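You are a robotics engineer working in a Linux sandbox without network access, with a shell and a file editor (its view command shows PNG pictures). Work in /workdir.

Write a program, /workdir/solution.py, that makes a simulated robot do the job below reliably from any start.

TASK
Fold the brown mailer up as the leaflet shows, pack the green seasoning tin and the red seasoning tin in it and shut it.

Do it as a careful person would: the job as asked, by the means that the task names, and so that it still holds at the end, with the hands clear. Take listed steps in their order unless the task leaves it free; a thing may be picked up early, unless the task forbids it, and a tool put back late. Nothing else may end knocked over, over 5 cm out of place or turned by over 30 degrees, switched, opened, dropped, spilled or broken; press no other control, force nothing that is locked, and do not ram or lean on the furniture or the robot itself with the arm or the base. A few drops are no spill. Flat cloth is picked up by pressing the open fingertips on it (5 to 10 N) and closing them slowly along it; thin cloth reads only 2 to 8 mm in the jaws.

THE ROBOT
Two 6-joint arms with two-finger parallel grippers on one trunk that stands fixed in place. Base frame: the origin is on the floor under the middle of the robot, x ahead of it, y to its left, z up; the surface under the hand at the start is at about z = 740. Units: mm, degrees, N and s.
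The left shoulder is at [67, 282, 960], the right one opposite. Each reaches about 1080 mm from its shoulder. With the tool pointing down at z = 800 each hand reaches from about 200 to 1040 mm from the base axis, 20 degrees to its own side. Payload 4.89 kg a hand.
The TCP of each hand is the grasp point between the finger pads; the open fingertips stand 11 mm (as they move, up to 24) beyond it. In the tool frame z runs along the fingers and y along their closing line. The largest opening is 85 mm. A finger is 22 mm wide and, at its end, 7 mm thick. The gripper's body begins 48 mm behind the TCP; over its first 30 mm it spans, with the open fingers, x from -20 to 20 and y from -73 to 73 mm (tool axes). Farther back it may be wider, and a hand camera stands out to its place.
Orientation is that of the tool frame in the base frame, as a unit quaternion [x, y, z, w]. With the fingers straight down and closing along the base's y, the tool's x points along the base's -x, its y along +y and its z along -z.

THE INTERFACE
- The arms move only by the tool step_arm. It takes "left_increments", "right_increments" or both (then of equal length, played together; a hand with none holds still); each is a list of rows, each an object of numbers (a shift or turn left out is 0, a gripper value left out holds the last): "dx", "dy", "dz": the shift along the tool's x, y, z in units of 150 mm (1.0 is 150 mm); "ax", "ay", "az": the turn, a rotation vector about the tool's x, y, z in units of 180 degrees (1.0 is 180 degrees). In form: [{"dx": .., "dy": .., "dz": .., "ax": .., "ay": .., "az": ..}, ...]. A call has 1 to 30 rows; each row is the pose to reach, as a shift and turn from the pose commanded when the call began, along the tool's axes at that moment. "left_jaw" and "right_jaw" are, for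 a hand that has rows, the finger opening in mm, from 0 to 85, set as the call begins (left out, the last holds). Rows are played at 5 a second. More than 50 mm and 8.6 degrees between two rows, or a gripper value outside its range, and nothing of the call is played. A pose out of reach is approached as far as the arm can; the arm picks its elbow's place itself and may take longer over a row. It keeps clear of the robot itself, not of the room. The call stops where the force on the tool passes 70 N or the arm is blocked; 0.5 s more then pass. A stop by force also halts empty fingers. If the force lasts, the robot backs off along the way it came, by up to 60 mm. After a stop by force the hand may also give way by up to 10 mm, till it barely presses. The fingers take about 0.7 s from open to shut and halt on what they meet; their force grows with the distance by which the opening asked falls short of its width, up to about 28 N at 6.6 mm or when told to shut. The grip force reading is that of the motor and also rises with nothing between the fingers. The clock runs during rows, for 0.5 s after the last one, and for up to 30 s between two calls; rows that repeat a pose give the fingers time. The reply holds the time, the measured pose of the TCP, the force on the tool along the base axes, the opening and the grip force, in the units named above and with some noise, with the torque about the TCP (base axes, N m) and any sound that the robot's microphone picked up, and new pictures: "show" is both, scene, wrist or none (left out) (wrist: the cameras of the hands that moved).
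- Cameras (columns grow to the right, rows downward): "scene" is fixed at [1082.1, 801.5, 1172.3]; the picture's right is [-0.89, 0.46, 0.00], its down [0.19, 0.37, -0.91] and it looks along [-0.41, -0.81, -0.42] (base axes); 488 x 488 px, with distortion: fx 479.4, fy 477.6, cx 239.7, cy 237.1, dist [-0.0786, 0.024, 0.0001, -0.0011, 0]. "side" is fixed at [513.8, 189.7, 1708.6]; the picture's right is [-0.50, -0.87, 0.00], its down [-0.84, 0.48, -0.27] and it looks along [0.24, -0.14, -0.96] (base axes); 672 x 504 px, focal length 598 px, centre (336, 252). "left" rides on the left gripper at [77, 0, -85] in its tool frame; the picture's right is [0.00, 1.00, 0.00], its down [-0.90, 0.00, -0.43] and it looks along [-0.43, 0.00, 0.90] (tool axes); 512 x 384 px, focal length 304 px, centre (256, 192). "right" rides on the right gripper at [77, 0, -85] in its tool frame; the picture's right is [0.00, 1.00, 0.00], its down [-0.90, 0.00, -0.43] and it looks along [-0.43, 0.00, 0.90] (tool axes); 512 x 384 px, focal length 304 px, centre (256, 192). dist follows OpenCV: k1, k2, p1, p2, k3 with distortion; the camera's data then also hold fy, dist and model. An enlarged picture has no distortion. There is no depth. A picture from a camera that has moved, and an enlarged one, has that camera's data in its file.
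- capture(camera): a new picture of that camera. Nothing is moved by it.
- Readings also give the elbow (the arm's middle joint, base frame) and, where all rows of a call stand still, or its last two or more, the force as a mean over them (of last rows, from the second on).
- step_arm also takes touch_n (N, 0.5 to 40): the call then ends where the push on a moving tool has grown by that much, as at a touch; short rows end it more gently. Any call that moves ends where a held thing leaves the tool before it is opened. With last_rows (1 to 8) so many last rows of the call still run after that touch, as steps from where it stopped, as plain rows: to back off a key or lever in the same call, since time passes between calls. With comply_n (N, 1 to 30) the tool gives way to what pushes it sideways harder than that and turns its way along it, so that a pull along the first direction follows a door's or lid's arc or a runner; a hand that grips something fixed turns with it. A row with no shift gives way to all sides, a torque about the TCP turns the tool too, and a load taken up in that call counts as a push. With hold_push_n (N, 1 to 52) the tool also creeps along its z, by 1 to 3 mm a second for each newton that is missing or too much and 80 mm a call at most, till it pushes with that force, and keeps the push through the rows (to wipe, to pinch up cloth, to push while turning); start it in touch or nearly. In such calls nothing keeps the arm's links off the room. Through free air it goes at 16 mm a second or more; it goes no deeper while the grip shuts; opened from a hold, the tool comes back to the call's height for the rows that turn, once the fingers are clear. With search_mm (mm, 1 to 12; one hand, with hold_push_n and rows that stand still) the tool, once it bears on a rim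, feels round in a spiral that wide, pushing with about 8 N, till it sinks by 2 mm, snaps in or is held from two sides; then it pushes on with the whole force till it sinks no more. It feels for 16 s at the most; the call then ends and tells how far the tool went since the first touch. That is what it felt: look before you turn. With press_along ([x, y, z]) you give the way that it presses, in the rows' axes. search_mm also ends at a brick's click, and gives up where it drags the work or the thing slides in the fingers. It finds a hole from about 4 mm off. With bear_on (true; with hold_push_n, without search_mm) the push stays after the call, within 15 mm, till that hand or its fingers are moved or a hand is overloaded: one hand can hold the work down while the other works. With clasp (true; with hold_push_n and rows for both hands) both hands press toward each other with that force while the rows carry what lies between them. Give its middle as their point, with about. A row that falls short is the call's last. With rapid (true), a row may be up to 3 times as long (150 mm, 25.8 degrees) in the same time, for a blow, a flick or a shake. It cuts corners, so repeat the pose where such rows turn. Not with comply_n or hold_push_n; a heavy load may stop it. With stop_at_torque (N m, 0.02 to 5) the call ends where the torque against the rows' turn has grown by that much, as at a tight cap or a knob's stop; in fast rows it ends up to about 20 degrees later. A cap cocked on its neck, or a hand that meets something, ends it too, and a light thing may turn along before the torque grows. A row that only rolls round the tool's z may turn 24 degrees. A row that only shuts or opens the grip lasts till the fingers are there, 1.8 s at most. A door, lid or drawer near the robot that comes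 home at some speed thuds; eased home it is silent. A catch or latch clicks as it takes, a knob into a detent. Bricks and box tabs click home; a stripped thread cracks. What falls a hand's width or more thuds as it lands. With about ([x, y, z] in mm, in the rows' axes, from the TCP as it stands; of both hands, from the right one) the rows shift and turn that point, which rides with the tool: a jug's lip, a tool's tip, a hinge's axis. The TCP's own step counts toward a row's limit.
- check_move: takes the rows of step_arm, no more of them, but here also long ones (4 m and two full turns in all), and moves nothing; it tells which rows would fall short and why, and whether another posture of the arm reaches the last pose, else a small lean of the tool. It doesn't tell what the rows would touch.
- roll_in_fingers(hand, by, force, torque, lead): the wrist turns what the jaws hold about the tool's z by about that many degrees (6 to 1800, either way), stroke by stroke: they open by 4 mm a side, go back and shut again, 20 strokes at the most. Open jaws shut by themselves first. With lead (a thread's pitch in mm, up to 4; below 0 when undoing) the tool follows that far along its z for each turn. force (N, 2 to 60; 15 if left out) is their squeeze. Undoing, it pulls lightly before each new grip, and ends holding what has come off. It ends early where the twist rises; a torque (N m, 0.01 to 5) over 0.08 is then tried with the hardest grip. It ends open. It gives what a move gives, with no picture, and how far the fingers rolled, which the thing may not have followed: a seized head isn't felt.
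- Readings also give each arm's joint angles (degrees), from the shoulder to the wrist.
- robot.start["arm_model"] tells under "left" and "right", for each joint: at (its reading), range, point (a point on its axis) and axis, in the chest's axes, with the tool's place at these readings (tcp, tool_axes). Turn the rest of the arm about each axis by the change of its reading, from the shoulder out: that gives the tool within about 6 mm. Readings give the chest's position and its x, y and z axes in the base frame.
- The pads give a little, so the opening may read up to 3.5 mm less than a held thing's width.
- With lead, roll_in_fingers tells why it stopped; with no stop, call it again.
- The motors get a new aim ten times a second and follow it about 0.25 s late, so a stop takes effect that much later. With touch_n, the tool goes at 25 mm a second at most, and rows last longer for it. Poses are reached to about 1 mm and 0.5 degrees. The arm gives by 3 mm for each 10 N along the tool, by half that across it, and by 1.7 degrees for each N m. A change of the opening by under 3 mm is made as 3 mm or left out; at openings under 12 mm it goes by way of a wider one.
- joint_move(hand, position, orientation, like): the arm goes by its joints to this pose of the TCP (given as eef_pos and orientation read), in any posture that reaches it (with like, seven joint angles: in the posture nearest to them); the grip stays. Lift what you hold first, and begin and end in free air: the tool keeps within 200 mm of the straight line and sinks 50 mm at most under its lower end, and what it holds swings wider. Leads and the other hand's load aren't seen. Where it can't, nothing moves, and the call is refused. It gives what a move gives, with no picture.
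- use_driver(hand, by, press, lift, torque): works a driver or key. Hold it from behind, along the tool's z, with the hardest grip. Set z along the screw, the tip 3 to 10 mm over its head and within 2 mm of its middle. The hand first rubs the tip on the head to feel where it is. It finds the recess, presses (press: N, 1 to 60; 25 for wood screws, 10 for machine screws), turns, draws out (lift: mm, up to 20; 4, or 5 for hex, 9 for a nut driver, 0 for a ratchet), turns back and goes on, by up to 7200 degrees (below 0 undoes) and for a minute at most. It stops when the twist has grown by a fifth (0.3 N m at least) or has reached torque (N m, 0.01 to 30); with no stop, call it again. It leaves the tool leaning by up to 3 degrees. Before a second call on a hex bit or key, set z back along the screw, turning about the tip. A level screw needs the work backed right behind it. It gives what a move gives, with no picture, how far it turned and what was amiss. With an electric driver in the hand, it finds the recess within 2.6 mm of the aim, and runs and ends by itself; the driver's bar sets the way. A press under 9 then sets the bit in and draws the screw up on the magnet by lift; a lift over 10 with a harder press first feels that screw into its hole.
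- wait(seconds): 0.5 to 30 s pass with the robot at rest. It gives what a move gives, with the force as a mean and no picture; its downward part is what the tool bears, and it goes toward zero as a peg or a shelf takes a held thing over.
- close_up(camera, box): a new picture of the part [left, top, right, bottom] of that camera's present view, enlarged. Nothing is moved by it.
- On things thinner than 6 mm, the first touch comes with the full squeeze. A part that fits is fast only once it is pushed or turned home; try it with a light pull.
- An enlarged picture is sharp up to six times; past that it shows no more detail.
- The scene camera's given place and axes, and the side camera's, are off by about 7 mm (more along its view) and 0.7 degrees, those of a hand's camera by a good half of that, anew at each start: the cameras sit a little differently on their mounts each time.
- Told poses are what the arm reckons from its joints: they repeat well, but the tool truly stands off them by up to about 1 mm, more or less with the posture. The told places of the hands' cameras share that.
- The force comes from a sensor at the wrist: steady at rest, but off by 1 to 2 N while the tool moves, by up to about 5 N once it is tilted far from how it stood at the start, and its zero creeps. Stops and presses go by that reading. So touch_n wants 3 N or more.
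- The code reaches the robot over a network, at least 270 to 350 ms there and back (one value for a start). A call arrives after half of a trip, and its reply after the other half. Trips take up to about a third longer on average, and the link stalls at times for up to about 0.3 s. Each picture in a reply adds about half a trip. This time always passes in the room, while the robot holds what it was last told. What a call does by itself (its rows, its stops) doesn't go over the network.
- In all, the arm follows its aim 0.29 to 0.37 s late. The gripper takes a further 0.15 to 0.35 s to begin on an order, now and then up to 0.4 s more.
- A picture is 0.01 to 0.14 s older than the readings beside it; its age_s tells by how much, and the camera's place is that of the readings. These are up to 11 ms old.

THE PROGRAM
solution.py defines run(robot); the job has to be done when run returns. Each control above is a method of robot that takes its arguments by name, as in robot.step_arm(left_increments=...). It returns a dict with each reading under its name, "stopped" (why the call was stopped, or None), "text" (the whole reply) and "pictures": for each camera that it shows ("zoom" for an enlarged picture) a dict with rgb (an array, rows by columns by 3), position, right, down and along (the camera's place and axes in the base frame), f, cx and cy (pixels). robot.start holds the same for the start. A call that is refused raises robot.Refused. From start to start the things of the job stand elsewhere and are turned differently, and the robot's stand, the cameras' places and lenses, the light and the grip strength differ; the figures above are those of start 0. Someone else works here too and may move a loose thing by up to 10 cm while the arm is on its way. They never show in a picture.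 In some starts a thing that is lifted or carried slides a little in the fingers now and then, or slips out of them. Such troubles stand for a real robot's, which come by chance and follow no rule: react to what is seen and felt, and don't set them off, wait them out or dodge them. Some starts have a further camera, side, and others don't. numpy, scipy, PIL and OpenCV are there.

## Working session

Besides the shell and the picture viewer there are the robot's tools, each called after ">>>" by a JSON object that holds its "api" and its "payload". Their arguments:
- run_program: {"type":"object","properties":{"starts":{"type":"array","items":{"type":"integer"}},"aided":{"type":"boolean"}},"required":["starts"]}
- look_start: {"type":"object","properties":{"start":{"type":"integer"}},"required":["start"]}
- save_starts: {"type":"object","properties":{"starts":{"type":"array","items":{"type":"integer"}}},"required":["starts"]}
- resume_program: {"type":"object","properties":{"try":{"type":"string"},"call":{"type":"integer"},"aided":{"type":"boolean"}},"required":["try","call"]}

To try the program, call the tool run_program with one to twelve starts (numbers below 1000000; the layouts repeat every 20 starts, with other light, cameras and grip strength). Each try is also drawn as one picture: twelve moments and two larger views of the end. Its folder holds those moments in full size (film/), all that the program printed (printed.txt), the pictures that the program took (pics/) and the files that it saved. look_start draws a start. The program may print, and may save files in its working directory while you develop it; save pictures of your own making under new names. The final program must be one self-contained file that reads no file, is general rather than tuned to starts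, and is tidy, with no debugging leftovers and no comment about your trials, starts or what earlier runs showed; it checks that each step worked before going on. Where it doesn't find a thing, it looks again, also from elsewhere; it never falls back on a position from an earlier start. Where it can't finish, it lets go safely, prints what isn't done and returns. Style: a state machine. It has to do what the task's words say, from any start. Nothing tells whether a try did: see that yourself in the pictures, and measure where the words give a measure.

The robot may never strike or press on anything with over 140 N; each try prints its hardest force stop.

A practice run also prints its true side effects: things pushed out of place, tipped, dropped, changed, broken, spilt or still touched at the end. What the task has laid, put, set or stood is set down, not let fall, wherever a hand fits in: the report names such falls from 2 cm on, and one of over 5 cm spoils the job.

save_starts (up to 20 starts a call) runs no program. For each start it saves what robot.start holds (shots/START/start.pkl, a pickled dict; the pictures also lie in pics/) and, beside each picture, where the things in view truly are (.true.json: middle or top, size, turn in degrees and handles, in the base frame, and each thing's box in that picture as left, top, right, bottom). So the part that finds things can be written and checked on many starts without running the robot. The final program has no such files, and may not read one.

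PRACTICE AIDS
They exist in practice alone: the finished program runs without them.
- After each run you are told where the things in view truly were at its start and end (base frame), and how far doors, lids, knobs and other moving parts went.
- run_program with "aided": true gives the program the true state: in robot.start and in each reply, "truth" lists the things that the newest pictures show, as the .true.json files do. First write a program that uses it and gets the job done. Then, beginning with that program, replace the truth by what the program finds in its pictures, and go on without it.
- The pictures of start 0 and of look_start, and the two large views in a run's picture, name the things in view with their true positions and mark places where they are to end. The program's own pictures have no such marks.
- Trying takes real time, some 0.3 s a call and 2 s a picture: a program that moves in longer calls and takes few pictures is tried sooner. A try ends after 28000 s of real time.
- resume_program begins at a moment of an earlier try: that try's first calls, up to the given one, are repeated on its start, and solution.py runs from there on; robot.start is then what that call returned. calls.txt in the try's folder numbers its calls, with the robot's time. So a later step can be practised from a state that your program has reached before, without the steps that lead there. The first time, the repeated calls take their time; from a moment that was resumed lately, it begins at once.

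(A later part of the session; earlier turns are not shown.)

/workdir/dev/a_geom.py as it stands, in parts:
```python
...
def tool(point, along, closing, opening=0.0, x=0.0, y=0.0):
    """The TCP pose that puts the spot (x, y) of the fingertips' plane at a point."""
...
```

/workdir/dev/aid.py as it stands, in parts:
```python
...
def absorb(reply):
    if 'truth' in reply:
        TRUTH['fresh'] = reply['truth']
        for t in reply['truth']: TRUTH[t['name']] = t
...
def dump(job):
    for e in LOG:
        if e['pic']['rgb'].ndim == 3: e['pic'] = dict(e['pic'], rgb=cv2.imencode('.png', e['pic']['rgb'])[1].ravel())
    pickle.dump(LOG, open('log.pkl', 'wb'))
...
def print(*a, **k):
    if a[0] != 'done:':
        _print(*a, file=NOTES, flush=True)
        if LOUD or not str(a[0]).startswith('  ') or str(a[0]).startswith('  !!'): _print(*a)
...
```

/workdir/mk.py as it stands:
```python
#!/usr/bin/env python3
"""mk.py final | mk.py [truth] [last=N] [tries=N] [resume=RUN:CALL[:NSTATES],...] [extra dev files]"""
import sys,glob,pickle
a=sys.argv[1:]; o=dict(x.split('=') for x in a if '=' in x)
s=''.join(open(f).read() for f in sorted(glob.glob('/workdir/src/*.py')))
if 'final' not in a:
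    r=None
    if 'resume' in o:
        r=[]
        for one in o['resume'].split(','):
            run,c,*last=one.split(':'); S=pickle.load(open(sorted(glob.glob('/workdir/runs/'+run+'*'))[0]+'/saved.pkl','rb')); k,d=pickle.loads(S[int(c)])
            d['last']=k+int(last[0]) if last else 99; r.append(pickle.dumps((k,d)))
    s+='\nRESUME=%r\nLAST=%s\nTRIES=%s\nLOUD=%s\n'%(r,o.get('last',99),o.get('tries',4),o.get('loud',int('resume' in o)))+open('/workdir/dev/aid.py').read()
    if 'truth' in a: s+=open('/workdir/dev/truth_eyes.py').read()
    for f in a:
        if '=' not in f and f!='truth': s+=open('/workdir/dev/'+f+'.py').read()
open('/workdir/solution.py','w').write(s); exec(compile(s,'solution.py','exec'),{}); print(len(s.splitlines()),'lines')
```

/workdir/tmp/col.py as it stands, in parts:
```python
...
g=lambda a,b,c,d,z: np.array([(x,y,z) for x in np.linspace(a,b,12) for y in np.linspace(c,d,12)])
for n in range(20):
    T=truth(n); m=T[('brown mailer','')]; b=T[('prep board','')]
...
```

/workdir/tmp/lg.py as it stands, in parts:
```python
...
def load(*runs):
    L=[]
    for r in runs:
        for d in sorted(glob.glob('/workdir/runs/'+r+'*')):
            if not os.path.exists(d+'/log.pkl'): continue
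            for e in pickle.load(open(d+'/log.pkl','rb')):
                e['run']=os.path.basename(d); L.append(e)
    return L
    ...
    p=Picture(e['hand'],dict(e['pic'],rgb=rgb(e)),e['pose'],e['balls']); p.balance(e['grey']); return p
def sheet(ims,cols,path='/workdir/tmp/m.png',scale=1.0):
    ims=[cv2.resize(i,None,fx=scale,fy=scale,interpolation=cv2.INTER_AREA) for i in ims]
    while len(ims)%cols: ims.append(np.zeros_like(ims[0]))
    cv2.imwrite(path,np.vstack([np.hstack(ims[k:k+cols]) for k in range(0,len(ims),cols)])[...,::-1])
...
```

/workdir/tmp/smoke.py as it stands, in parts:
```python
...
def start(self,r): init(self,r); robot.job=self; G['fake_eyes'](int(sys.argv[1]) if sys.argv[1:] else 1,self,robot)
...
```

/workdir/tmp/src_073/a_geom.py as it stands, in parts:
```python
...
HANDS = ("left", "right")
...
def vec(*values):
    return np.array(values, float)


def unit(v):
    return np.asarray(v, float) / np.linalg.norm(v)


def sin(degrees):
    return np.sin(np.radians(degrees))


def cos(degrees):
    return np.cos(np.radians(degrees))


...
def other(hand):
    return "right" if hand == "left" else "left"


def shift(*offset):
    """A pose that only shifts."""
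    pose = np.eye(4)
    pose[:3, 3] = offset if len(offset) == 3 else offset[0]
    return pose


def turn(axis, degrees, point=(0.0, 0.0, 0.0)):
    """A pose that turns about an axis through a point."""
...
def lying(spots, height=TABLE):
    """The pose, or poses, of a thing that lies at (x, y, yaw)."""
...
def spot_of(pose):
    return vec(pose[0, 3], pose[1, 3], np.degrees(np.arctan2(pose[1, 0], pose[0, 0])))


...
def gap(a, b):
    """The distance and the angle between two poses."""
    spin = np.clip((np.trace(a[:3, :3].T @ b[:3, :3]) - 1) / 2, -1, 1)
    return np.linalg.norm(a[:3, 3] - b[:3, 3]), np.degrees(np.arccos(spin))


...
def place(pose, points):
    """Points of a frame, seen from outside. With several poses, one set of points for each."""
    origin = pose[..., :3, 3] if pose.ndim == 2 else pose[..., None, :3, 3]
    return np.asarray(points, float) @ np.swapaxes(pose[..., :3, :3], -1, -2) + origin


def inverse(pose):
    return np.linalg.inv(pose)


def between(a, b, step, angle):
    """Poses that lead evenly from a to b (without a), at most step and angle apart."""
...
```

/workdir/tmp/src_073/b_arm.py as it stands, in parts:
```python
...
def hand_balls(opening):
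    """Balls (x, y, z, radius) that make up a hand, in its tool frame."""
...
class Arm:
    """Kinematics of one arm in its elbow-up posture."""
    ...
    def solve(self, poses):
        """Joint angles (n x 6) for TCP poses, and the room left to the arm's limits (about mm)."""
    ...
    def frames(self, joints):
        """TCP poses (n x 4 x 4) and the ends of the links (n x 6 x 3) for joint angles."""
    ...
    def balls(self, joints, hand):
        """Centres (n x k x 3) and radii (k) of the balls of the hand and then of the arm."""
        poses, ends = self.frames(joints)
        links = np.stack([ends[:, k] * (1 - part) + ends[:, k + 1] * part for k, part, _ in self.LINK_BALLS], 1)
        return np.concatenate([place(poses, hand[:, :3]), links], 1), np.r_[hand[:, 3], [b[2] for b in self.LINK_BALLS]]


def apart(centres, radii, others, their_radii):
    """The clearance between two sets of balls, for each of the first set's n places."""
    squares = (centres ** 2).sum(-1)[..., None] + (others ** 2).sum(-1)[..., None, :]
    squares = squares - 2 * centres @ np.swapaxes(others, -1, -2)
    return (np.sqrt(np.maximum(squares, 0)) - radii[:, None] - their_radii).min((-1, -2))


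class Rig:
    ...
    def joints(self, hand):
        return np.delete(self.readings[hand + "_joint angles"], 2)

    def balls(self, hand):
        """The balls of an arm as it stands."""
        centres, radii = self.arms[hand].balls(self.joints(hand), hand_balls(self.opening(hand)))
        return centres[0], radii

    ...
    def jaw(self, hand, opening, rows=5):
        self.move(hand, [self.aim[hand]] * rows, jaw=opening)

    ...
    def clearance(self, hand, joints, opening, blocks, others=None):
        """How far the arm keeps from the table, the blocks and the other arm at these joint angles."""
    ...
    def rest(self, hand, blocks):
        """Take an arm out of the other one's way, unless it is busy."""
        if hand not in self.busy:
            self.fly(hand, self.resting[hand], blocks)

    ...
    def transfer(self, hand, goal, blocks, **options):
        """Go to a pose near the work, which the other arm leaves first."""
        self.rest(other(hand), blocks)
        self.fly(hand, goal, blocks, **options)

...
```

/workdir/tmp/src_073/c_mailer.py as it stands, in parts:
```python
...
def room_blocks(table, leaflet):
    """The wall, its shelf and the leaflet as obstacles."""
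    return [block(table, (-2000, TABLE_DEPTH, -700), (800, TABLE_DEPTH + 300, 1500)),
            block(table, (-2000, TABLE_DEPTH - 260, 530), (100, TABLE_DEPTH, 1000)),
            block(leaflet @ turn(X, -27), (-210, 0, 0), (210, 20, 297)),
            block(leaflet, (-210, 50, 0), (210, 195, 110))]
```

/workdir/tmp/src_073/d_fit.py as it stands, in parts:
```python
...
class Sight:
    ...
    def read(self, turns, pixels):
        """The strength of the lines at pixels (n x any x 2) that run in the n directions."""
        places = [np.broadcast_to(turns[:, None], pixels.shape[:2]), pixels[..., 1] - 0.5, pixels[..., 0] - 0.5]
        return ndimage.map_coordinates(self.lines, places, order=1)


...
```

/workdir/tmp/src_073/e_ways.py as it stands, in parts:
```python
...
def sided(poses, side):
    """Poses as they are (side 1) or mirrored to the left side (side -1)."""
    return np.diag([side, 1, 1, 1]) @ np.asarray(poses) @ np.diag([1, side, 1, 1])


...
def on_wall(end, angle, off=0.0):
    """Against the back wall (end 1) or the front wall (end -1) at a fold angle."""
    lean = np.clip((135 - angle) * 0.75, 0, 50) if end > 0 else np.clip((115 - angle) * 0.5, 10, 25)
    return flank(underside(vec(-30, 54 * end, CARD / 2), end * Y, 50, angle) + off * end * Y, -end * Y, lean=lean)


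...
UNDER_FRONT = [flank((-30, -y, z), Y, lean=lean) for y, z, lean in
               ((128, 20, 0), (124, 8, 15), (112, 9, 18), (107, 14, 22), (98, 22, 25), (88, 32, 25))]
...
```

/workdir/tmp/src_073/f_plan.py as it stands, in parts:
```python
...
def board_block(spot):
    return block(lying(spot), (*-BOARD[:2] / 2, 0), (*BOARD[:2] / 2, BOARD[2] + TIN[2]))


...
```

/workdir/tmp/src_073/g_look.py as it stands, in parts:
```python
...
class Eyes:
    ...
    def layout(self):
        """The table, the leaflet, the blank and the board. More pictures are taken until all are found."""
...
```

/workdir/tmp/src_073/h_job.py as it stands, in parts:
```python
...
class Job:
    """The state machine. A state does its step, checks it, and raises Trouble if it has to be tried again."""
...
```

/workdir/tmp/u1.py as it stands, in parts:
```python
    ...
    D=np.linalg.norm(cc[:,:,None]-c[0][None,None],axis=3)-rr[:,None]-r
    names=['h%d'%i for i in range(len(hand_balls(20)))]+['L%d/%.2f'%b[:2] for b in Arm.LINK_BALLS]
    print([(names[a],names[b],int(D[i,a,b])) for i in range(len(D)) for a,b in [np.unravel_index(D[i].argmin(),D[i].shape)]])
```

```bash
cd /workdir && cat > dev/e45.py <<'E'

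def run(robot):
    job = Job(robot); rig = job.rig; rng = np.random.default_rng(3); OUT = []; absorb(robot.start)
    table, leaflet, blank, board = job.eyes.layout(); blocks = room_blocks(table, lying(spot_of(leaflet))) + [board_block(board)]
    def sample(n, z0, z1, tilt):
        poses = []
        for _ in range(n):
            b, t = rng.uniform(0, 360), rng.uniform(0, tilt); c = rng.uniform(0, 360)
            poses.append(tool((rng.uniform(380, 780), rng.uniform(-250, 250), rng.uniform(z0, z1)), vec(cos(b) * sin(t), sin(b) * sin(t), -cos(t)), vec(cos(c), sin(c), 0.01), 20))
        return np.array(poses)
    for k in range(16):
        holder = HANDS[k % 2]; hand = other(holder)
        for h in HANDS: rig.rest(h, blocks)
        poses = sample(60, 810, 860, 58); j, room = rig.arms[holder].solve(poses)
        ok = (room > 20) & (rig.clearance(holder, j, 20, blocks) > 30)
        if not ok.any(): continue
        try: rig.transfer(holder, poses[ok.argmax()], blocks, jaw=20)
        except Trouble as t: print('  t', t); continue
        rig.jaw(hand, 20)
        others = rig.balls(holder); arm = rig.arms[hand]
        goals = sample(3000, 760, 950, 60); j, room = arm.solve(goals)
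        d = apart(*arm.balls(j, hand_balls(20)), *others); n = 0
        for g in goals[(room > 20) & (d < -5) & (d > -50)]:
            a = shift(rng.normal(0, 70, 3) + (0, arm.side * 110, 0)) @ g @ turn(unit(rng.normal(0, 1, 3)), rng.uniform(0, 30))
            rows = [a] + between(a, g, gap(a, g)[0] / 27, 90)[:28]
            lead = between(rig.aim[hand], a, 25, 5)
            jj, rr = arm.solve(lead + rows); dd = apart(*arm.balls(jj, hand_balls(20)), *others)
            if rr.min() < 15 or dd[:len(lead) + 1].min() < 75 or abs(np.diff(jj[:, 5])).max() > 60: continue
            inc = []
            for change in inverse(rig.aim[hand]) @ np.array(rows):
                inc.append(dict(zip(("dx", "dy", "dz", "ax", "ay", "az"), np.r_[change[:3, 3] / 150, Rotation.from_matrix(change[:3, :3]).as_rotvec() / np.pi].tolist())))
            try: r = robot.check_move(**{hand + '_increments': inc})
            except robot.Refused as e: print('  refused', e); continue
            OUT.append(dict(hand=hand, holder=rig.joints(holder), rows=np.array(rows), text=r['text'], d=dd[len(lead):])); n += 1
            if n >= 45: break
        pickle.dump((robot.start['arm_model'], robot.start['chest position'], OUT), open('self.pkl', 'wb'))
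    print(len(OUT)); print(OUT[0]['text'][:600])
E
./mk.py e45 && grep -n "def between" -A12 src/a_geom.py
```

```text
2341 lines
112:def between(a, b, step, angle):
113-    """Poses that lead evenly from a to b (without a), at most step and angle apart."""
114-    spin = Rotation.from_matrix(a[:3, :3].T @ b[:3, :3]).as_rotvec()
115-    span = b[:3, 3] - a[:3, 3]
116-    count = int(np.ceil(max(np.linalg.norm(span) / step, np.degrees(np.linalg.norm(spin)) / angle, 0.5)))
117-    poses = []
118-    for part in np.arange(1, count + 1) / count:
119-        pose = shift(a[:3, 3] + span * part)
120-        pose[:3, :3] = a[:3, :3] @ Rotation.from_rotvec(spin * part).as_matrix()
121-        poses.append(pose)
122-    return poses
123-
124-
```

>>> {"api": "run_program", "payload": {"starts": [27], "aided": true}}

```text
start 27: the program ran to its end; ended at 497 s after 745 calls; force stops 0; side effects: none; picture: runs/074_start27/film.png
truly, at the start (base frame, mm): brown mailer middle [451.0, 598.0, 741.0], turned -100.0 degrees; seasoning tin middle [454.0, 136.0, 756.0], turned -10.0 degrees; brown mailer inside top [455.0, 598.0, 743.0], turned -100.0 degrees; seasoning tin middle [471.0, 235.0, 756.0], turned -10.0 degrees; brown mailer back wall middle [535.0, 583.0, 741.0], turned to -0.0 degrees (shut 90.0, open 0.0); brown mailer right back ear middle [514.0, 472.0, 741.0], turned to 0.0 degrees (shut 90.0, open 0.0); brown mailer right outer wall middle [429.0, 475.0, 741.0], turned to -0.0 degrees (shut 90.0, open 0.0); brown mailer lid middle [618.0, 569.0, 741.0], turned to -0.0 degrees (shut 90.0, open 0.0); brown mailer right lid wing middle [600.0, 465.0, 741.0], turned to 0.0 degrees (shut 90.0, open 0.0); brown mailer right wall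 top middle [423.0, 441.0, 741.0], turned to 0.0 degrees (shut 90.0, open 0.0); brown mailer left back ear middle [554.0, 696.0, 741.0], turned to 0.0 degrees (shut 90.0, open 0.0); brown mailer front wall middle [367.0, 613.0, 741.0], turned to 0.0 degrees (shut 90.0, open 0.0); brown mailer right inner wall middle [417.0, 407.0, 741.0], turned to 0.0 degrees (shut 90.0, open 0.0); brown mailer right front ear middle [349.0, 501.0, 741.0], turned to -0.0 degrees (shut 90.0, open 0.0); brown mailer left lid wing middle [636.0, 673.0, 741.0], turned to 0.0 degrees (shut 90.0, open 0.0); brown mailer left outer wall middle [473.0, 721.0, 741.0], turned to -0.0 degrees (shut 90.0, open 0.0)
truly, at the end (base frame, mm): brown mailer middle [451.0, 598.0, 741.0], turned -100.0 degrees; seasoning tin middle [454.0, 136.0, 756.0], turned -10.0 degrees; brown mailer inside top [455.0, 598.0, 743.0], turned -100.0 degrees; seasoning tin middle [471.0, 235.0, 756.0], turned -10.0 degrees; brown mailer right front ear middle [349.0, 501.0, 741.0], turned to -0.0 degrees (shut 90.0, open 0.0); brown mailer front wall middle [367.0, 613.0, 741.0], turned to 0.0 degrees (shut 90.0, open 0.0); brown mailer right outer wall middle [429.0, 475.0, 741.0], turned to -0.0 degrees (shut 90.0, open 0.0); brown mailer right wall top middle [423.0, 441.0, 741.0], turned to 0.0 degrees (shut 90.0, open 0.0); brown mailer right inner wall middle [417.0, 407.0, 741.0], turned to 0.0 degrees (shut 90.0, open 0.0); brown mailer right back ear middle [514.0, 472.0, 741.0], turned to 0.0 degrees (shut 90.0, open 0.0); brown mailer left front ear middle [388.0, 725.0, 741.0], turned to -0.0 degrees (shut 90.0, open 0.0); brown mailer back wall middle [535.0, 583.0, 741.0], turned to -0.0 degrees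 (shut 90.0, open 0.0)
truly, parts that move: brown mailer back wall turns from 90 (shut) to 0 (open) degrees: -0 at the start, -0 to -0 on the way, -0 at the end; brown mailer right back ear turns from 90 (shut) to 0 (open) degrees: 0 at the start, 0 to 0 on the way, 0 at the end; brown mailer right outer wall turns from 90 (shut) to 0 (open) degrees: -0 at the start, -0 to -0 on the way, -0 at the end; brown mailer lid turns from 90 (shut) to 0 (open) degrees: -0 at the start, -0 to -0 on the way, -0 at the end; brown mailer right lid wing turns from 90 (shut) to 0 (open) degrees: 0 at the start, 0 to 0 on the way, 0 at the end; brown mailer right wall top turns from 90 (shut) to 0 (open) degrees: 0 at the start, 0 to 0 on the way, 0 at the end; brown mailer left back ear turns from 90 (shut) to 0 (open) degrees: 0 at the start, 0 to 0 on the way, 0 at the end; brown mailer front wall turns from 90 (shut) to 0 (open) degrees: 0 at the start, 0 to 0 on the way, 0 at the end
665
right hand would fall short: row 26, 27, 28 (row 26: the arm would meet the other arm; short by 5.0 mm and 0.0 degrees; no clear posture reaches the last pose from here; it does with the tool turned by [14.0, 0.0, -6.0] degrees about the base axes)
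```

```bash
cd /workdir && for s in 32 38; do echo "== $s"; cut -c1-200 runs/073_start$s/notes.txt | grep -v "ERR \[\|^NOT" | tail -48; done
```

```text
== 32
  park [875.   75.  124.8] (450,200,-75)r+30 l-31 l-15 l-44 r+29 r+29 (650,75,-90)l-42 l-42 l-42 r+42 l-42 l+42 l-28
  #19 136s 435,633,-80 
  #42 201s 435,633,-80 
    55 mailer q1.45  prior off 13 
    69 mailer q1.38  prior off 24 
    89 mailer q1.31  prior off 7 
    96 mailer q1.51  prior off 8 
  #101 396s 452,204,-77 
    125 mailer q1.42 fr=18(17)
  #125 485s 455,205,-77 fr=18
    154 mailer q1.32 tu=16(6)
  #154 608s 452,204,-77 tu=16
    179 mailer q1.31 ba=13(-0) li=-18(0) tu=19() be-=-11(0) be+=-9(0)
  #179 748s 453,204,-77 tu=19 ba=13 li=-18 be+=-9 be-=-11
trouble (fold the back wall up): the back wall does not stay upright
    195 mailer q1.34 ba=11(-0) li=-15(0) tu=19() be-=-10(0) be+=-9(0)
  #195 843s 453,204,-77 li=-15
trouble (fold the back wall up): the back wall does not stay upright
    211 mailer q1.34 ba=11(-0) li=-16(0) tu=19() be-=-10(0) be+=-8(0)
  #211 944s 453,204,-77 
trouble (fold the back wall up): the back wall does not stay upright
    226 mailer q1.32 ba=11(-0) li=-16(0) tu=19() be-=-10(0) be+=-9(0)
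  #226 1036s 453,204,-77 
trouble (fold the back wall up): the back wall does not stay upright
trouble (put the board back): there is no free way for the board
== 38
  #107 390s 605,-35,-147 fr=7
trouble (crease the front wall): the edge still lies on the table
    122 mailer q1.52 fr=22(21)
  #122 441s 606,-35,-147 fr=22
    147 mailer q1.47 tu=18(18)
  #147 550s 604,-33,-147 tu=18
    177 mailer q1.45 ba=90(89) li=-2(-0) tu=23(20) be-=-17() be+=-16(-16)
  #177 702s 604,-33,-147 tu=23 ba=90 be+=-16 be-=-17
    195 mailer q1.30  prior off 9 
    217 mailer q0.98 fr=89(88) fe-=-13(-13) fe+=-13(-13)
    220 mailer q1.07 fr=88(88) fe-=-12(-13) fe+=-14(-13)
  #220 880s 601,-31,-106 fr=88 fe+=-14 fe-=-12
    241 mailer q1.41 ba=75(74) be+=89(89)
  #241 1000s 600,-31,-106 ba=75 be+=89
    250 mailer q1.44 fr=78(77) fe+=90(91)
  #250 1069s 601,-31,-106 fr=78 fe+=90
    262 mailer q1.41 fr=91(89) ba=90(89)
  #262 1139s 601,-29,-106 fr=91 ba=90
    275 mailer q1.45 t+=4() i+=23()
  #275 1198s 601,-28,-107 i+=23 t+=4
    295 ['heard: click, click']
    300 mailer q1.38 o+=91(90) t+=93() i+=87(86)
  #300 1298s 601,-31,-107 i+=86 t+=94 o+=90
    324 mailer q1.52 be-=95(95)
  #324 1441s 602,-26,-107 be-=95
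    332 mailer q1.51 fe-=94()
  #332 1518s 601,-26,-107 fe-=94
    345 mailer q1.50 t-=0() i-=20()
  #345 1585s 601,-27,-107 i-=20
    362 ['heard: click, click']
    366 mailer q1.49 o-=90() t-=94() i-=86(86)
  #366 1698s 600,-26,-107 be-=90 fe-=90 i-=86 t-=94 o-=90
    413 mailer q1.29 li=-3(-1) w-=96()
  #413 1907s 653,53,-105 w-=96
    437 mailer q1.26 li=-3(-1) w+=98(98)
  #437 2037s 650,47,-104 w+=98
    462 mailer q1.24 li=-12(-20) tu=55(69)
  #462 2167s 651,53,-105 tu=55 li=-12
trouble (fold the tuck flap): the tuck flap does not stay folded
    476 mailer q1.25 li=-14(-20) tu=58(69)
  #476 2258s 652,53,-106 tu=58
trouble (fold the tuck flap): the tuck flap does not stay folded
    489 mailer q1.26 li=-15(-20) tu=58(69)
  #489 2354s 652,54,-106 
trouble (fold the tuck flap): the tuck flap does not stay folded
    503 mailer q1.30 li=-15(-20) tu=58(69)
  #503 2454s 650,54,-105 
trouble (fold the tuck flap): the tuck flap does not stay folded
```

```bash
cd /workdir && cat > tmp/u2.py <<'E'
import sys,re; sys.path.insert(0,'/workdir/tmp')
from lg import *
from collections import Counter
am,cp,OUT=pickle.load(open('/workdir/runs/074_start27/self.pkl','rb'))
arms={h:Arm({'arm_model':am,'chest position':cp},h) for h in HANDS}
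print(Counter(re.sub(r'[-\d.]+','',(re.search(r'\(row \d+: ([^;]*)',o['text']) or [0,o['text'][:50]])[1]) for o in OUT))
names=['h%d'%i for i in range(len(hand_balls(20)))]+['L%d/%.2f'%b[:2] for b in Arm.LINK_BALLS]
rows=[]
for o in OUT:
    m=re.search(r'\(row (\d+): the arm would meet the other arm; short by ([\d.]+)',o['text'])
    k=int(m[1])-1 if m else None
    hand=o['hand']; j=arms[hand].solve(o['rows'])[0]
    c,r=arms[other(hand)].balls(o['holder'],hand_balls(20)); cc,rr=arms[hand].balls(j,hand_balls(20))
    D=np.linalg.norm(cc[:,:,None]-c[0][None,None],axis=3)-rr[:,None]-r
    i=k if m else len(j)-1
    a,b=np.unravel_index(D[i].argmin(),D[i].shape)
    o.update(k=k,j=j,free='would fall short' not in o['text'])
    if m or o['free']: rows.append((tuple(sorted((names[a] if a>16 else 'hand',names[b] if b>16 else 'hand'))),D[i].min(),bool(m),k))
pickle.dump((am,cp,OUT),open('/workdir/tmp/self.pkl','wb'))
for p in sorted(set(r[0] for r in rows)):
    v=[r[1] for r in rows if r[0]==p and r[2]]
    if len(v)>3: print(p,len(v),np.percentile(v,[0,50,90,100]),'free',[int(r[1]) for r in rows if r[0]==p and not r[2]][:6])
print(np.percentile([r[1] for r in rows if r[2]],[0,10,50,90,99,100]), Counter(r[3] for r in rows if r[2] and r[3]<2))
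E
OMP_NUM_THREADS=1 python3 tmp/u2.py
```

```text
Counter({'every row is in reach': 412, 'the arm would meet the other arm': 251, 'joint  at its end ( is at the shoulder)': 2})
('L2/0.50', 'L4/1.00') 7 [-21.5  -3.6   5.    5.9] free []
('L3/0.00', 'L4/0.00') 7 [-24.4 -11.6   4.3  13.8] free []
('L4/0.00', 'L4/1.00') 70 [-45.  -23.4 -11.3  -0.4] free [-13, -27, -14, -27, -12, -30]
('L4/0.00', 'h17') 4 [-26.8 -22.5 -15.6 -13. ] free []
('L4/0.00', 'h18') 16 [-31.9 -19.5 -11.3  -8.6] free [-8, -11, -5, -5, -13, -8]
('L4/0.00', 'hand') 12 [-33.2 -23.4 -13.   -8.8] free [-13, -13, -9, -10, -6, -5]
('L4/1.00', 'L4/1.00') 20 [-39.6 -29.4 -20.6 -18.2] free [-15, -10, -9, -7, -11, -16]
('L4/1.00', 'h17') 4 [-28.5 -21.1 -15.3 -15.2] free []
('L4/1.00', 'h18') 12 [-33.1 -17.6  -8.4  -5.1] free [-20, -14, -19, -20, -20, -20]
('L4/1.00', 'hand') 34 [-39.3 -19.4  -7.4  -2.9] free [-16, -12, -9, -8, -21, -7]
('h17', 'hand') 17 [-50.9 -36.2 -25.9 -19.2] free [-39, -22, -9, -35, -35, -31]
('h18', 'hand') 22 [-47.2 -26.3 -19.3 -11. ] free [-36, -15, -10, -9, -35, -34]
('h19', 'hand') 6 [-29.9 -22.2 -19.2 -18.4] free []
('hand', 'hand') 14 [-38.7 -24.3  -9.3  15.6] free [-6, -42, -29, -23, -34, -5]
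[-50.9 -36.2 -22.9  -8.8   9.9  22.2] Counter()
```

```bash
cd /workdir && python3 - <<'E'
import sys; sys.path.insert(0,'/workdir/tmp')
from lg import *
st=pickle.load(open('/workdir/shots/0/start.pkl','rb'))
for h in HANDS:
    a=Arm(st,h); print(a.base,a.offset,a.upper,a.fore,a.wrist,a.length); print(np.array(st['arm_model'][h]['point'])+st['chest position']); print(a.frames(np.delete(st[h+'_joint angles'],2))[1])
E
```

```text
[ 60.  420.  959.9] -134.09199999999998 424.9811728953601 391.9757455862245 99.98039999999999 242.00585742000013
[[  60.   420.   959.9]
 [  66.7  282.2  959.9]
 [  66.7  282.2  959.9]
 [  82.5  414.1 1384.3]
 [ 446.2  431.8 1239.2]
 [ 452.4  305.  1239.2]
 [ 552.3  309.8 1139.2]]
[[[  66.6  286.1  959.9]
  [  88.8  287.2 1384.3]
  [  82.2  421.1 1384.3]
  [ 446.   438.9 1239.4]
  [ 452.5  304.9 1239.4]
  [ 552.4  309.8 1239.4]]]
[  60.  -420.   959.9] 133.96574999999999 424.97441424982003 391.9888899999015 99.88980000000002 242.03952374999992
[[  60.  -420.   959.9]
 [  31.2 -285.   959.9]
 [  31.2 -285.   959.9]
 [  83.6 -407.8 1384.1]
 [ 458.8 -327.8 1303.6]
 [ 432.4 -203.6 1303.6]
 [ 530.1 -182.8 1203.6]]
[[[  32.1 -289.   959.9]
  [  57.5 -283.6 1384.1]
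  [  85.4 -414.6 1384.1]
  [ 460.6 -334.9 1303.3]
  [ 432.7 -203.8 1303.3]
  [ 530.4 -183.1 1303.1]]]
```

```bash
cd /workdir && python3 - <<'E'
s=open('dev/e45.py').read()
s=s.replace("""goals = sample(3000, 760, 950, 60); j, room = arm.solve(goals)
        d = apart(*arm.balls(j, hand_balls(20)), *others); n = 0
        for g in goals[(room > 20) & (d < -5) & (d > -50)]:""","""goals = sample(6000, 760, 950, 60); goals[:, 1, 3] += -arm.side * 120; j, room = arm.solve(goals)
        cc, rr = arm.balls(j, hand_balls(20)); D = np.linalg.norm(cc[:, :, None] - others[0], axis=3) - rr[:, None] - others[1]
        upper = np.zeros(len(rr), bool); upper[20:28] = True; mask = upper[:, None] | upper; d = D[:, mask].min(1); n = 0
        for g in goals[(room > 20) & (d < 0) & (d > -60) & (D[:, ~mask].min(1) > 10)]:""")
s=s.replace("poses = sample(60, 810, 860, 58);","poses = sample(60, 810, 860, 58); poses[:, 1, 3] += -rig.arms[holder].side * 60;").replace("(0, arm.side * 110, 0)","(0, arm.side * 170, 0)").replace("range(16)","range(20)").replace("n >= 45","n >= 35")
open('dev/e46.py','w').write(s)
E
./mk.py e46
```

```text
2342 lines
```

>>> {"api": "run_program", "payload": {"starts": [27], "aided": true}}

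```text
start 27: the program ran to its end; ended at 423 s after 209 calls; force stops 0; side effects: none; picture: runs/075_start27/film.png
truly, at the start (base frame, mm): brown mailer middle [451.0, 598.0, 741.0], turned -100.0 degrees; seasoning tin middle [454.0, 136.0, 756.0], turned -10.0 degrees; brown mailer inside top [455.0, 598.0, 743.0], turned -100.0 degrees; seasoning tin middle [471.0, 235.0, 756.0], turned -10.0 degrees; brown mailer back wall middle [535.0, 583.0, 741.0], turned to -0.0 degrees (shut 90.0, open 0.0); brown mailer right back ear middle [514.0, 472.0, 741.0], turned to 0.0 degrees (shut 90.0, open 0.0); brown mailer right outer wall middle [429.0, 475.0, 741.0], turned to -0.0 degrees (shut 90.0, open 0.0); brown mailer lid middle [618.0, 569.0, 741.0], turned to -0.0 degrees (shut 90.0, open 0.0); brown mailer right lid wing middle [600.0, 465.0, 741.0], turned to 0.0 degrees (shut 90.0, open 0.0); brown mailer right wall top middle [423.0, 441.0, 741.0], turned to 0.0 degrees (shut 90.0, open 0.0); brown mailer left back ear middle [554.0, 696.0, 741.0], turned to 0.0 degrees (shut 90.0, open 0.0); brown mailer front wall middle [367.0, 613.0, 741.0], turned to 0.0 degrees (shut 90.0, open 0.0); brown mailer right inner wall middle [417.0, 407.0, 741.0], turned to 0.0 degrees (shut 90.0, open 0.0); brown mailer right front ear middle [349.0, 501.0, 741.0], turned to -0.0 degrees (shut 90.0, open 0.0); brown mailer left lid wing middle [636.0, 673.0, 741.0], turned to 0.0 degrees (shut 90.0, open 0.0); brown mailer left outer wall middle [473.0, 721.0, 741.0], turned to -0.0 degrees (shut 90.0, open 0.0)
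truly, at the end (base frame, mm): brown mailer middle [451.0, 598.0, 741.0], turned -100.0 degrees; seasoning tin middle [454.0, 136.0, 756.0], turned -10.0 degrees; brown mailer inside top [455.0, 598.0, 743.0], turned -100.0 degrees; seasoning tin middle [471.0, 235.0, 756.0], turned -10.0 degrees; prep board middle [463.0, 185.0, 743.0], turned -10.0 degrees; brown mailer right lid wing middle [600.0, 465.0, 741.0], turned to 0.0 degrees (shut 90.0, open 0.0); brown mailer right inner wall middle [417.0, 407.0, 741.0], turned to 0.0 degrees (shut 90.0, open 0.0); mailer leaflet middle [852.0, 426.0, 873.0], turned -104.0 degrees; brown mailer right back ear middle [514.0, 472.0, 741.0], turned to 0.0 degrees (shut 90.0, open 0.0); brown mailer right front ear middle [349.0, 501.0, 741.0], turned to -0.0 degrees (shut 90.0, open 0.0); brown mailer right wall top middle [423.0, 441.0, 741.0], turned to 0.0 degrees (shut 90.0, open 0.0); brown mailer front wall middle [367.0, 613.0, 741.0], turned to 0.0 degrees (shut 90.0, open 0.0); brown mailer right outer wall middle [429.0, 475.0, 741.0], turned to -0.0 degrees (shut 90.0, open 0.0); brown mailer left front ear middle [388.0, 725.0, 741.0], turned to -0.0 degrees (shut 90.0, open 0.0); brown mailer back wall middle [535.0, 583.0, 741.0], turned to -0.0 degrees (shut 90.0, open 0.0); brown mailer left outer wall middle [473.0, 721.0, 741.0], turned to -0.0 degrees (shut 90.0, open 0.0)
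truly, parts that move: brown mailer back wall turns from 90 (shut) to 0 (open) degrees: -0 at the start, -0 to -0 on the way, -0 at the end; brown mailer right back ear turns from 90 (shut) to 0 (open) degrees: 0 at the start, 0 to 0 on the way, 0 at the end; brown mailer right outer wall turns from 90 (shut) to 0 (open) degrees: -0 at the start, -0 to -0 on the way, -0 at the end; brown mailer lid turns from 90 (shut) to 0 (open) degrees: -0 at the start, -0 to -0 on the way, -0 at the end; brown mailer right lid wing turns from 90 (shut) to 0 (open) degrees: 0 at the start, 0 to 0 on the way, 0 at the end; brown mailer right wall top turns from 90 (shut) to 0 (open) degrees: 0 at the start, 0 to 0 on the way, 0 at the end; brown mailer left back ear turns from 90 (shut) to 0 (open) degrees: 0 at the start, 0 to 0 on the way, 0 at the end; brown mailer front wall turns from 90 (shut) to 0 (open) degrees: 0 at the start, 0 to 0 on the way, 0 at the end
109
right hand would fall short: row 22, 23, 24, 25, 26, 27, 28, 29 (row 22: the arm would meet the other arm; short by 3.0 mm and 0.0 degrees; no clear posture reaches the last pose from here; it does with the tool turned by [29.0, 4.0, -4.0] degrees about the base axes)
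```

```bash
cd /workdir && cp tmp/self.pkl tmp/self074.pkl && sed -i 's/074_start27/075_start27/' tmp/u2.py && OMP_NUM_THREADS=1 python3 tmp/u2.py
```

```text
Counter({'the arm would meet the other arm': 80, 'every row is in reach': 29})
('L0/0.50', 'L4/0.00') 4 [-26.7 -19.8 -12.2 -10.6] free [0]
('L0/0.50', 'L4/1.00') 4 [-12.2  -4.4  -3.9  -3.8] free []
('L0/0.75', 'L4/0.00') 7 [-5.2  1.4 19.9 21.9] free [-14]
('L0/0.75', 'L4/1.00') 5 [13.9 30.6 36.6 39.4] free []
('L1/0.00', 'L4/0.00') 8 [-22.6   4.6  12.9  16. ] free [-10]
('L1/0.00', 'L4/1.00') 17 [-12.5  17.4  35.2  38.7] free [-7, -11, -10, -10, -7, -14]
('L2/0.25', 'L4/1.00') 7 [-19.7   0.6   7.3  10. ] free []
('L2/0.50', 'L4/1.00') 25 [-28.4 -10.9   2.2   6. ] free [-18, -1, -9, -7, -5, -11]
[-28.4 -19.9  -0.   26.9  41.8  50.8] Counter()
```

```bash
cd /workdir && cat > tmp/u3.py <<'E'
import sys,re; sys.path.insert(0,'/workdir/tmp')
from lg import *
from scipy.optimize import least_squares
A=[];B=[];hit=[]
for f in ('self074','self'):
    am,cp,OUT=pickle.load(open('/workdir/tmp/%s.pkl'%f,'rb')); arms={h:Arm({'arm_model':am,'chest position':cp},h) for h in HANDS}
    for o in OUT:
        if o['k'] is None and not o['free']: continue
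        h=o['hand']; j=o['j'][-1] if o['k'] is None else (o['j'][o['k']]+o['j'][o['k']-1])/2
        A.append(arms[h].frames(j)); B.append(arms[other(h)].frames(o['holder'])); hit.append(o['k'] is not None)
for run,call,k in (('073_start25',160,2),('073_start31',206,3),('073_start34',176,-1)):
    _,d=pickle.loads(pickle.load(open('/workdir/runs/%s/saved.pkl'%run,'rb'))[call]); spot,h,side,m=d['stations']['front']
    p=d['box']@sided((UNDER_FRONT+[shift(60*Z)@on_wall(-1,72,12)])[k],side)
    for _ in range(1): A.append(arms[h].frames(arms[h].solve(p)[0])); B.append(arms[other(h)].frames(arms[other(h)].solve(d['aim'][other(h)])[0])); hit.append(True)
hit=np.array(hit); PA,EA,PB,EB=[np.concatenate([x[i] for x in S]) for S in (A,B) for i in (0,1)]
hb=hand_balls(20)
def model(v):
    links=[(0,0,70),(0,.25,v[0]),(0,.5,v[0]),(0,.75,v[0]),(1,v[1]/100,v[2]),(1,v[3]/100,v[4]),(2,0,v[5]),(2,.25,v[6]),(2,.5,v[6]),(2,.75,v[6]),(3,v[7]/100,v[8]),(4,v[9]/100,v[10]),(4,v[11]/100,v[12])]
    return links
def clear(links):
    c=[np.concatenate([place(P,hb[:,:3]),np.stack([E[:,k]*(1-p)+E[:,k+1]*p for k,p,_ in links],1)],1) for P,E in ((PA,EA),(PB,EB))]; r=np.r_[hb[:,3],[l[2] for l in links]]
    D=np.linalg.norm(c[0][:,:,None]-c[1][:,None],axis=3)-r[:,None]-r
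    return D.min((1,2))
v0=np.array([60,-25,70,20,70,62,48,0,60,0,58,100,58.])
def res(v):
    d=clear(model(v)); return np.r_[np.where(hit,np.where(d>0,3*d,0.4*d),0.2*np.minimum(d,0)),0.7*(v-v0)]
d=clear(Arm.LINK_BALLS); print('old',np.percentile(d[hit],[0,10,50,90,99,100]),d[-3:])
v=least_squares(res,v0).x; print(v); d=clear(model(v)); print(np.percentile(d[hit],[0,10,50,90,99,100]),d[-3:],np.percentile(d[~hit],[0,10,50]))
E
OMP_NUM_THREADS=1 python3 tmp/u3.py
```

```text
old [-48.7 -31.7 -17.3   8.6  38.9  49.3] [26.2 35.  26.6]
[ 91.5 -21.1  92.1  20.   70.   62.   53.2  -6.3  53.7 -33.6  50.8 109.6  53.7]
[-56.7 -36.6 -19.7  -3.    7.   35.8] [-53.5 -44.  -13.8] [-49.8 -34.4 -17.6]
```

```bash
cd /workdir && cat >> tmp/u3.py <<'E'
print('--- with offsets')
def clear2(links,detail=False):
    c=[np.concatenate([place(P,hb[:,:3]),np.stack([E[:,k]*(1-p)+E[:,k+1]*p+o*(E[:,1]-E[:,2])/134 for k,p,o,_ in links],1)],1) for P,E in ((PA,EA),(PB,EB))]; r=np.r_[hb[:,3],[l[3] for l in links]]
    D=np.linalg.norm(c[0][:,:,None]-c[1][:,None],axis=3)-r[:,None]-r
    return D if detail else D.min((1,2))
def model2(v):
    return [(0,p,v[0],v[1]) for p in (0,.2,.4,.6,.8)]+[(0,1+v[2]/425,v[3],v[4]),(2,0,v[5],v[6])]+[(2,p,v[7],v[8]) for p in (.25,.5,.75)]+[(3,0,v[9],v[10]),(4,v[11]/100,0,v[12]),(4,v[13]/100,0,v[14])]
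v0=np.array([10,65,0,20,72,20,62,0,50,0,58,0,58,100,58.]); w=np.r_[np.ones(len(hit)-3),3,3,3]
def res(v):
    d=clear2(model2(v)); return np.r_[w*np.where(hit,np.where(d>0,2*d,0.4*d),0.2*np.minimum(d,0)),0.5*(v-v0)]
v=least_squares(res,v0).x; print(v); D=clear2(model2(v),True); d=D.min((1,2)); print(np.percentile(d[hit],[0,10,50,90,99,100]),d[-3:],np.percentile(d[~hit],[0,10,50]))
for i in np.argsort(-d*hit)[:10]: print(i,d[i].round(),np.array(np.unravel_index(D[i].argmin(),D[i].shape))-20)
E
OMP_NUM_THREADS=1 python3 tmp/u3.py | sed -n '/---/,$p'
```

```text
--- with offsets
[ 48.9  58.6 -31.6  13.2  95.   20.   62.   -8.7  57.8 -11.2  57.7 -29.8  46.3 102.3  55. ]
[-48.7 -28.4 -14.2   0.1   5.3  48.2] [-6.   0.1  0.1] [-49.8 -33.  -13.8]
697 48.0 [11 12]
413 17.0 [-8 -5]
531 7.0 [12  8]
319 6.0 [12 -1]
225 5.0 [12 12]
758 4.0 [12  5]
142 4.0 [12 11]
287 4.0 [11 12]
739 4.0 [12  5]
717 4.0 [12  8]
```

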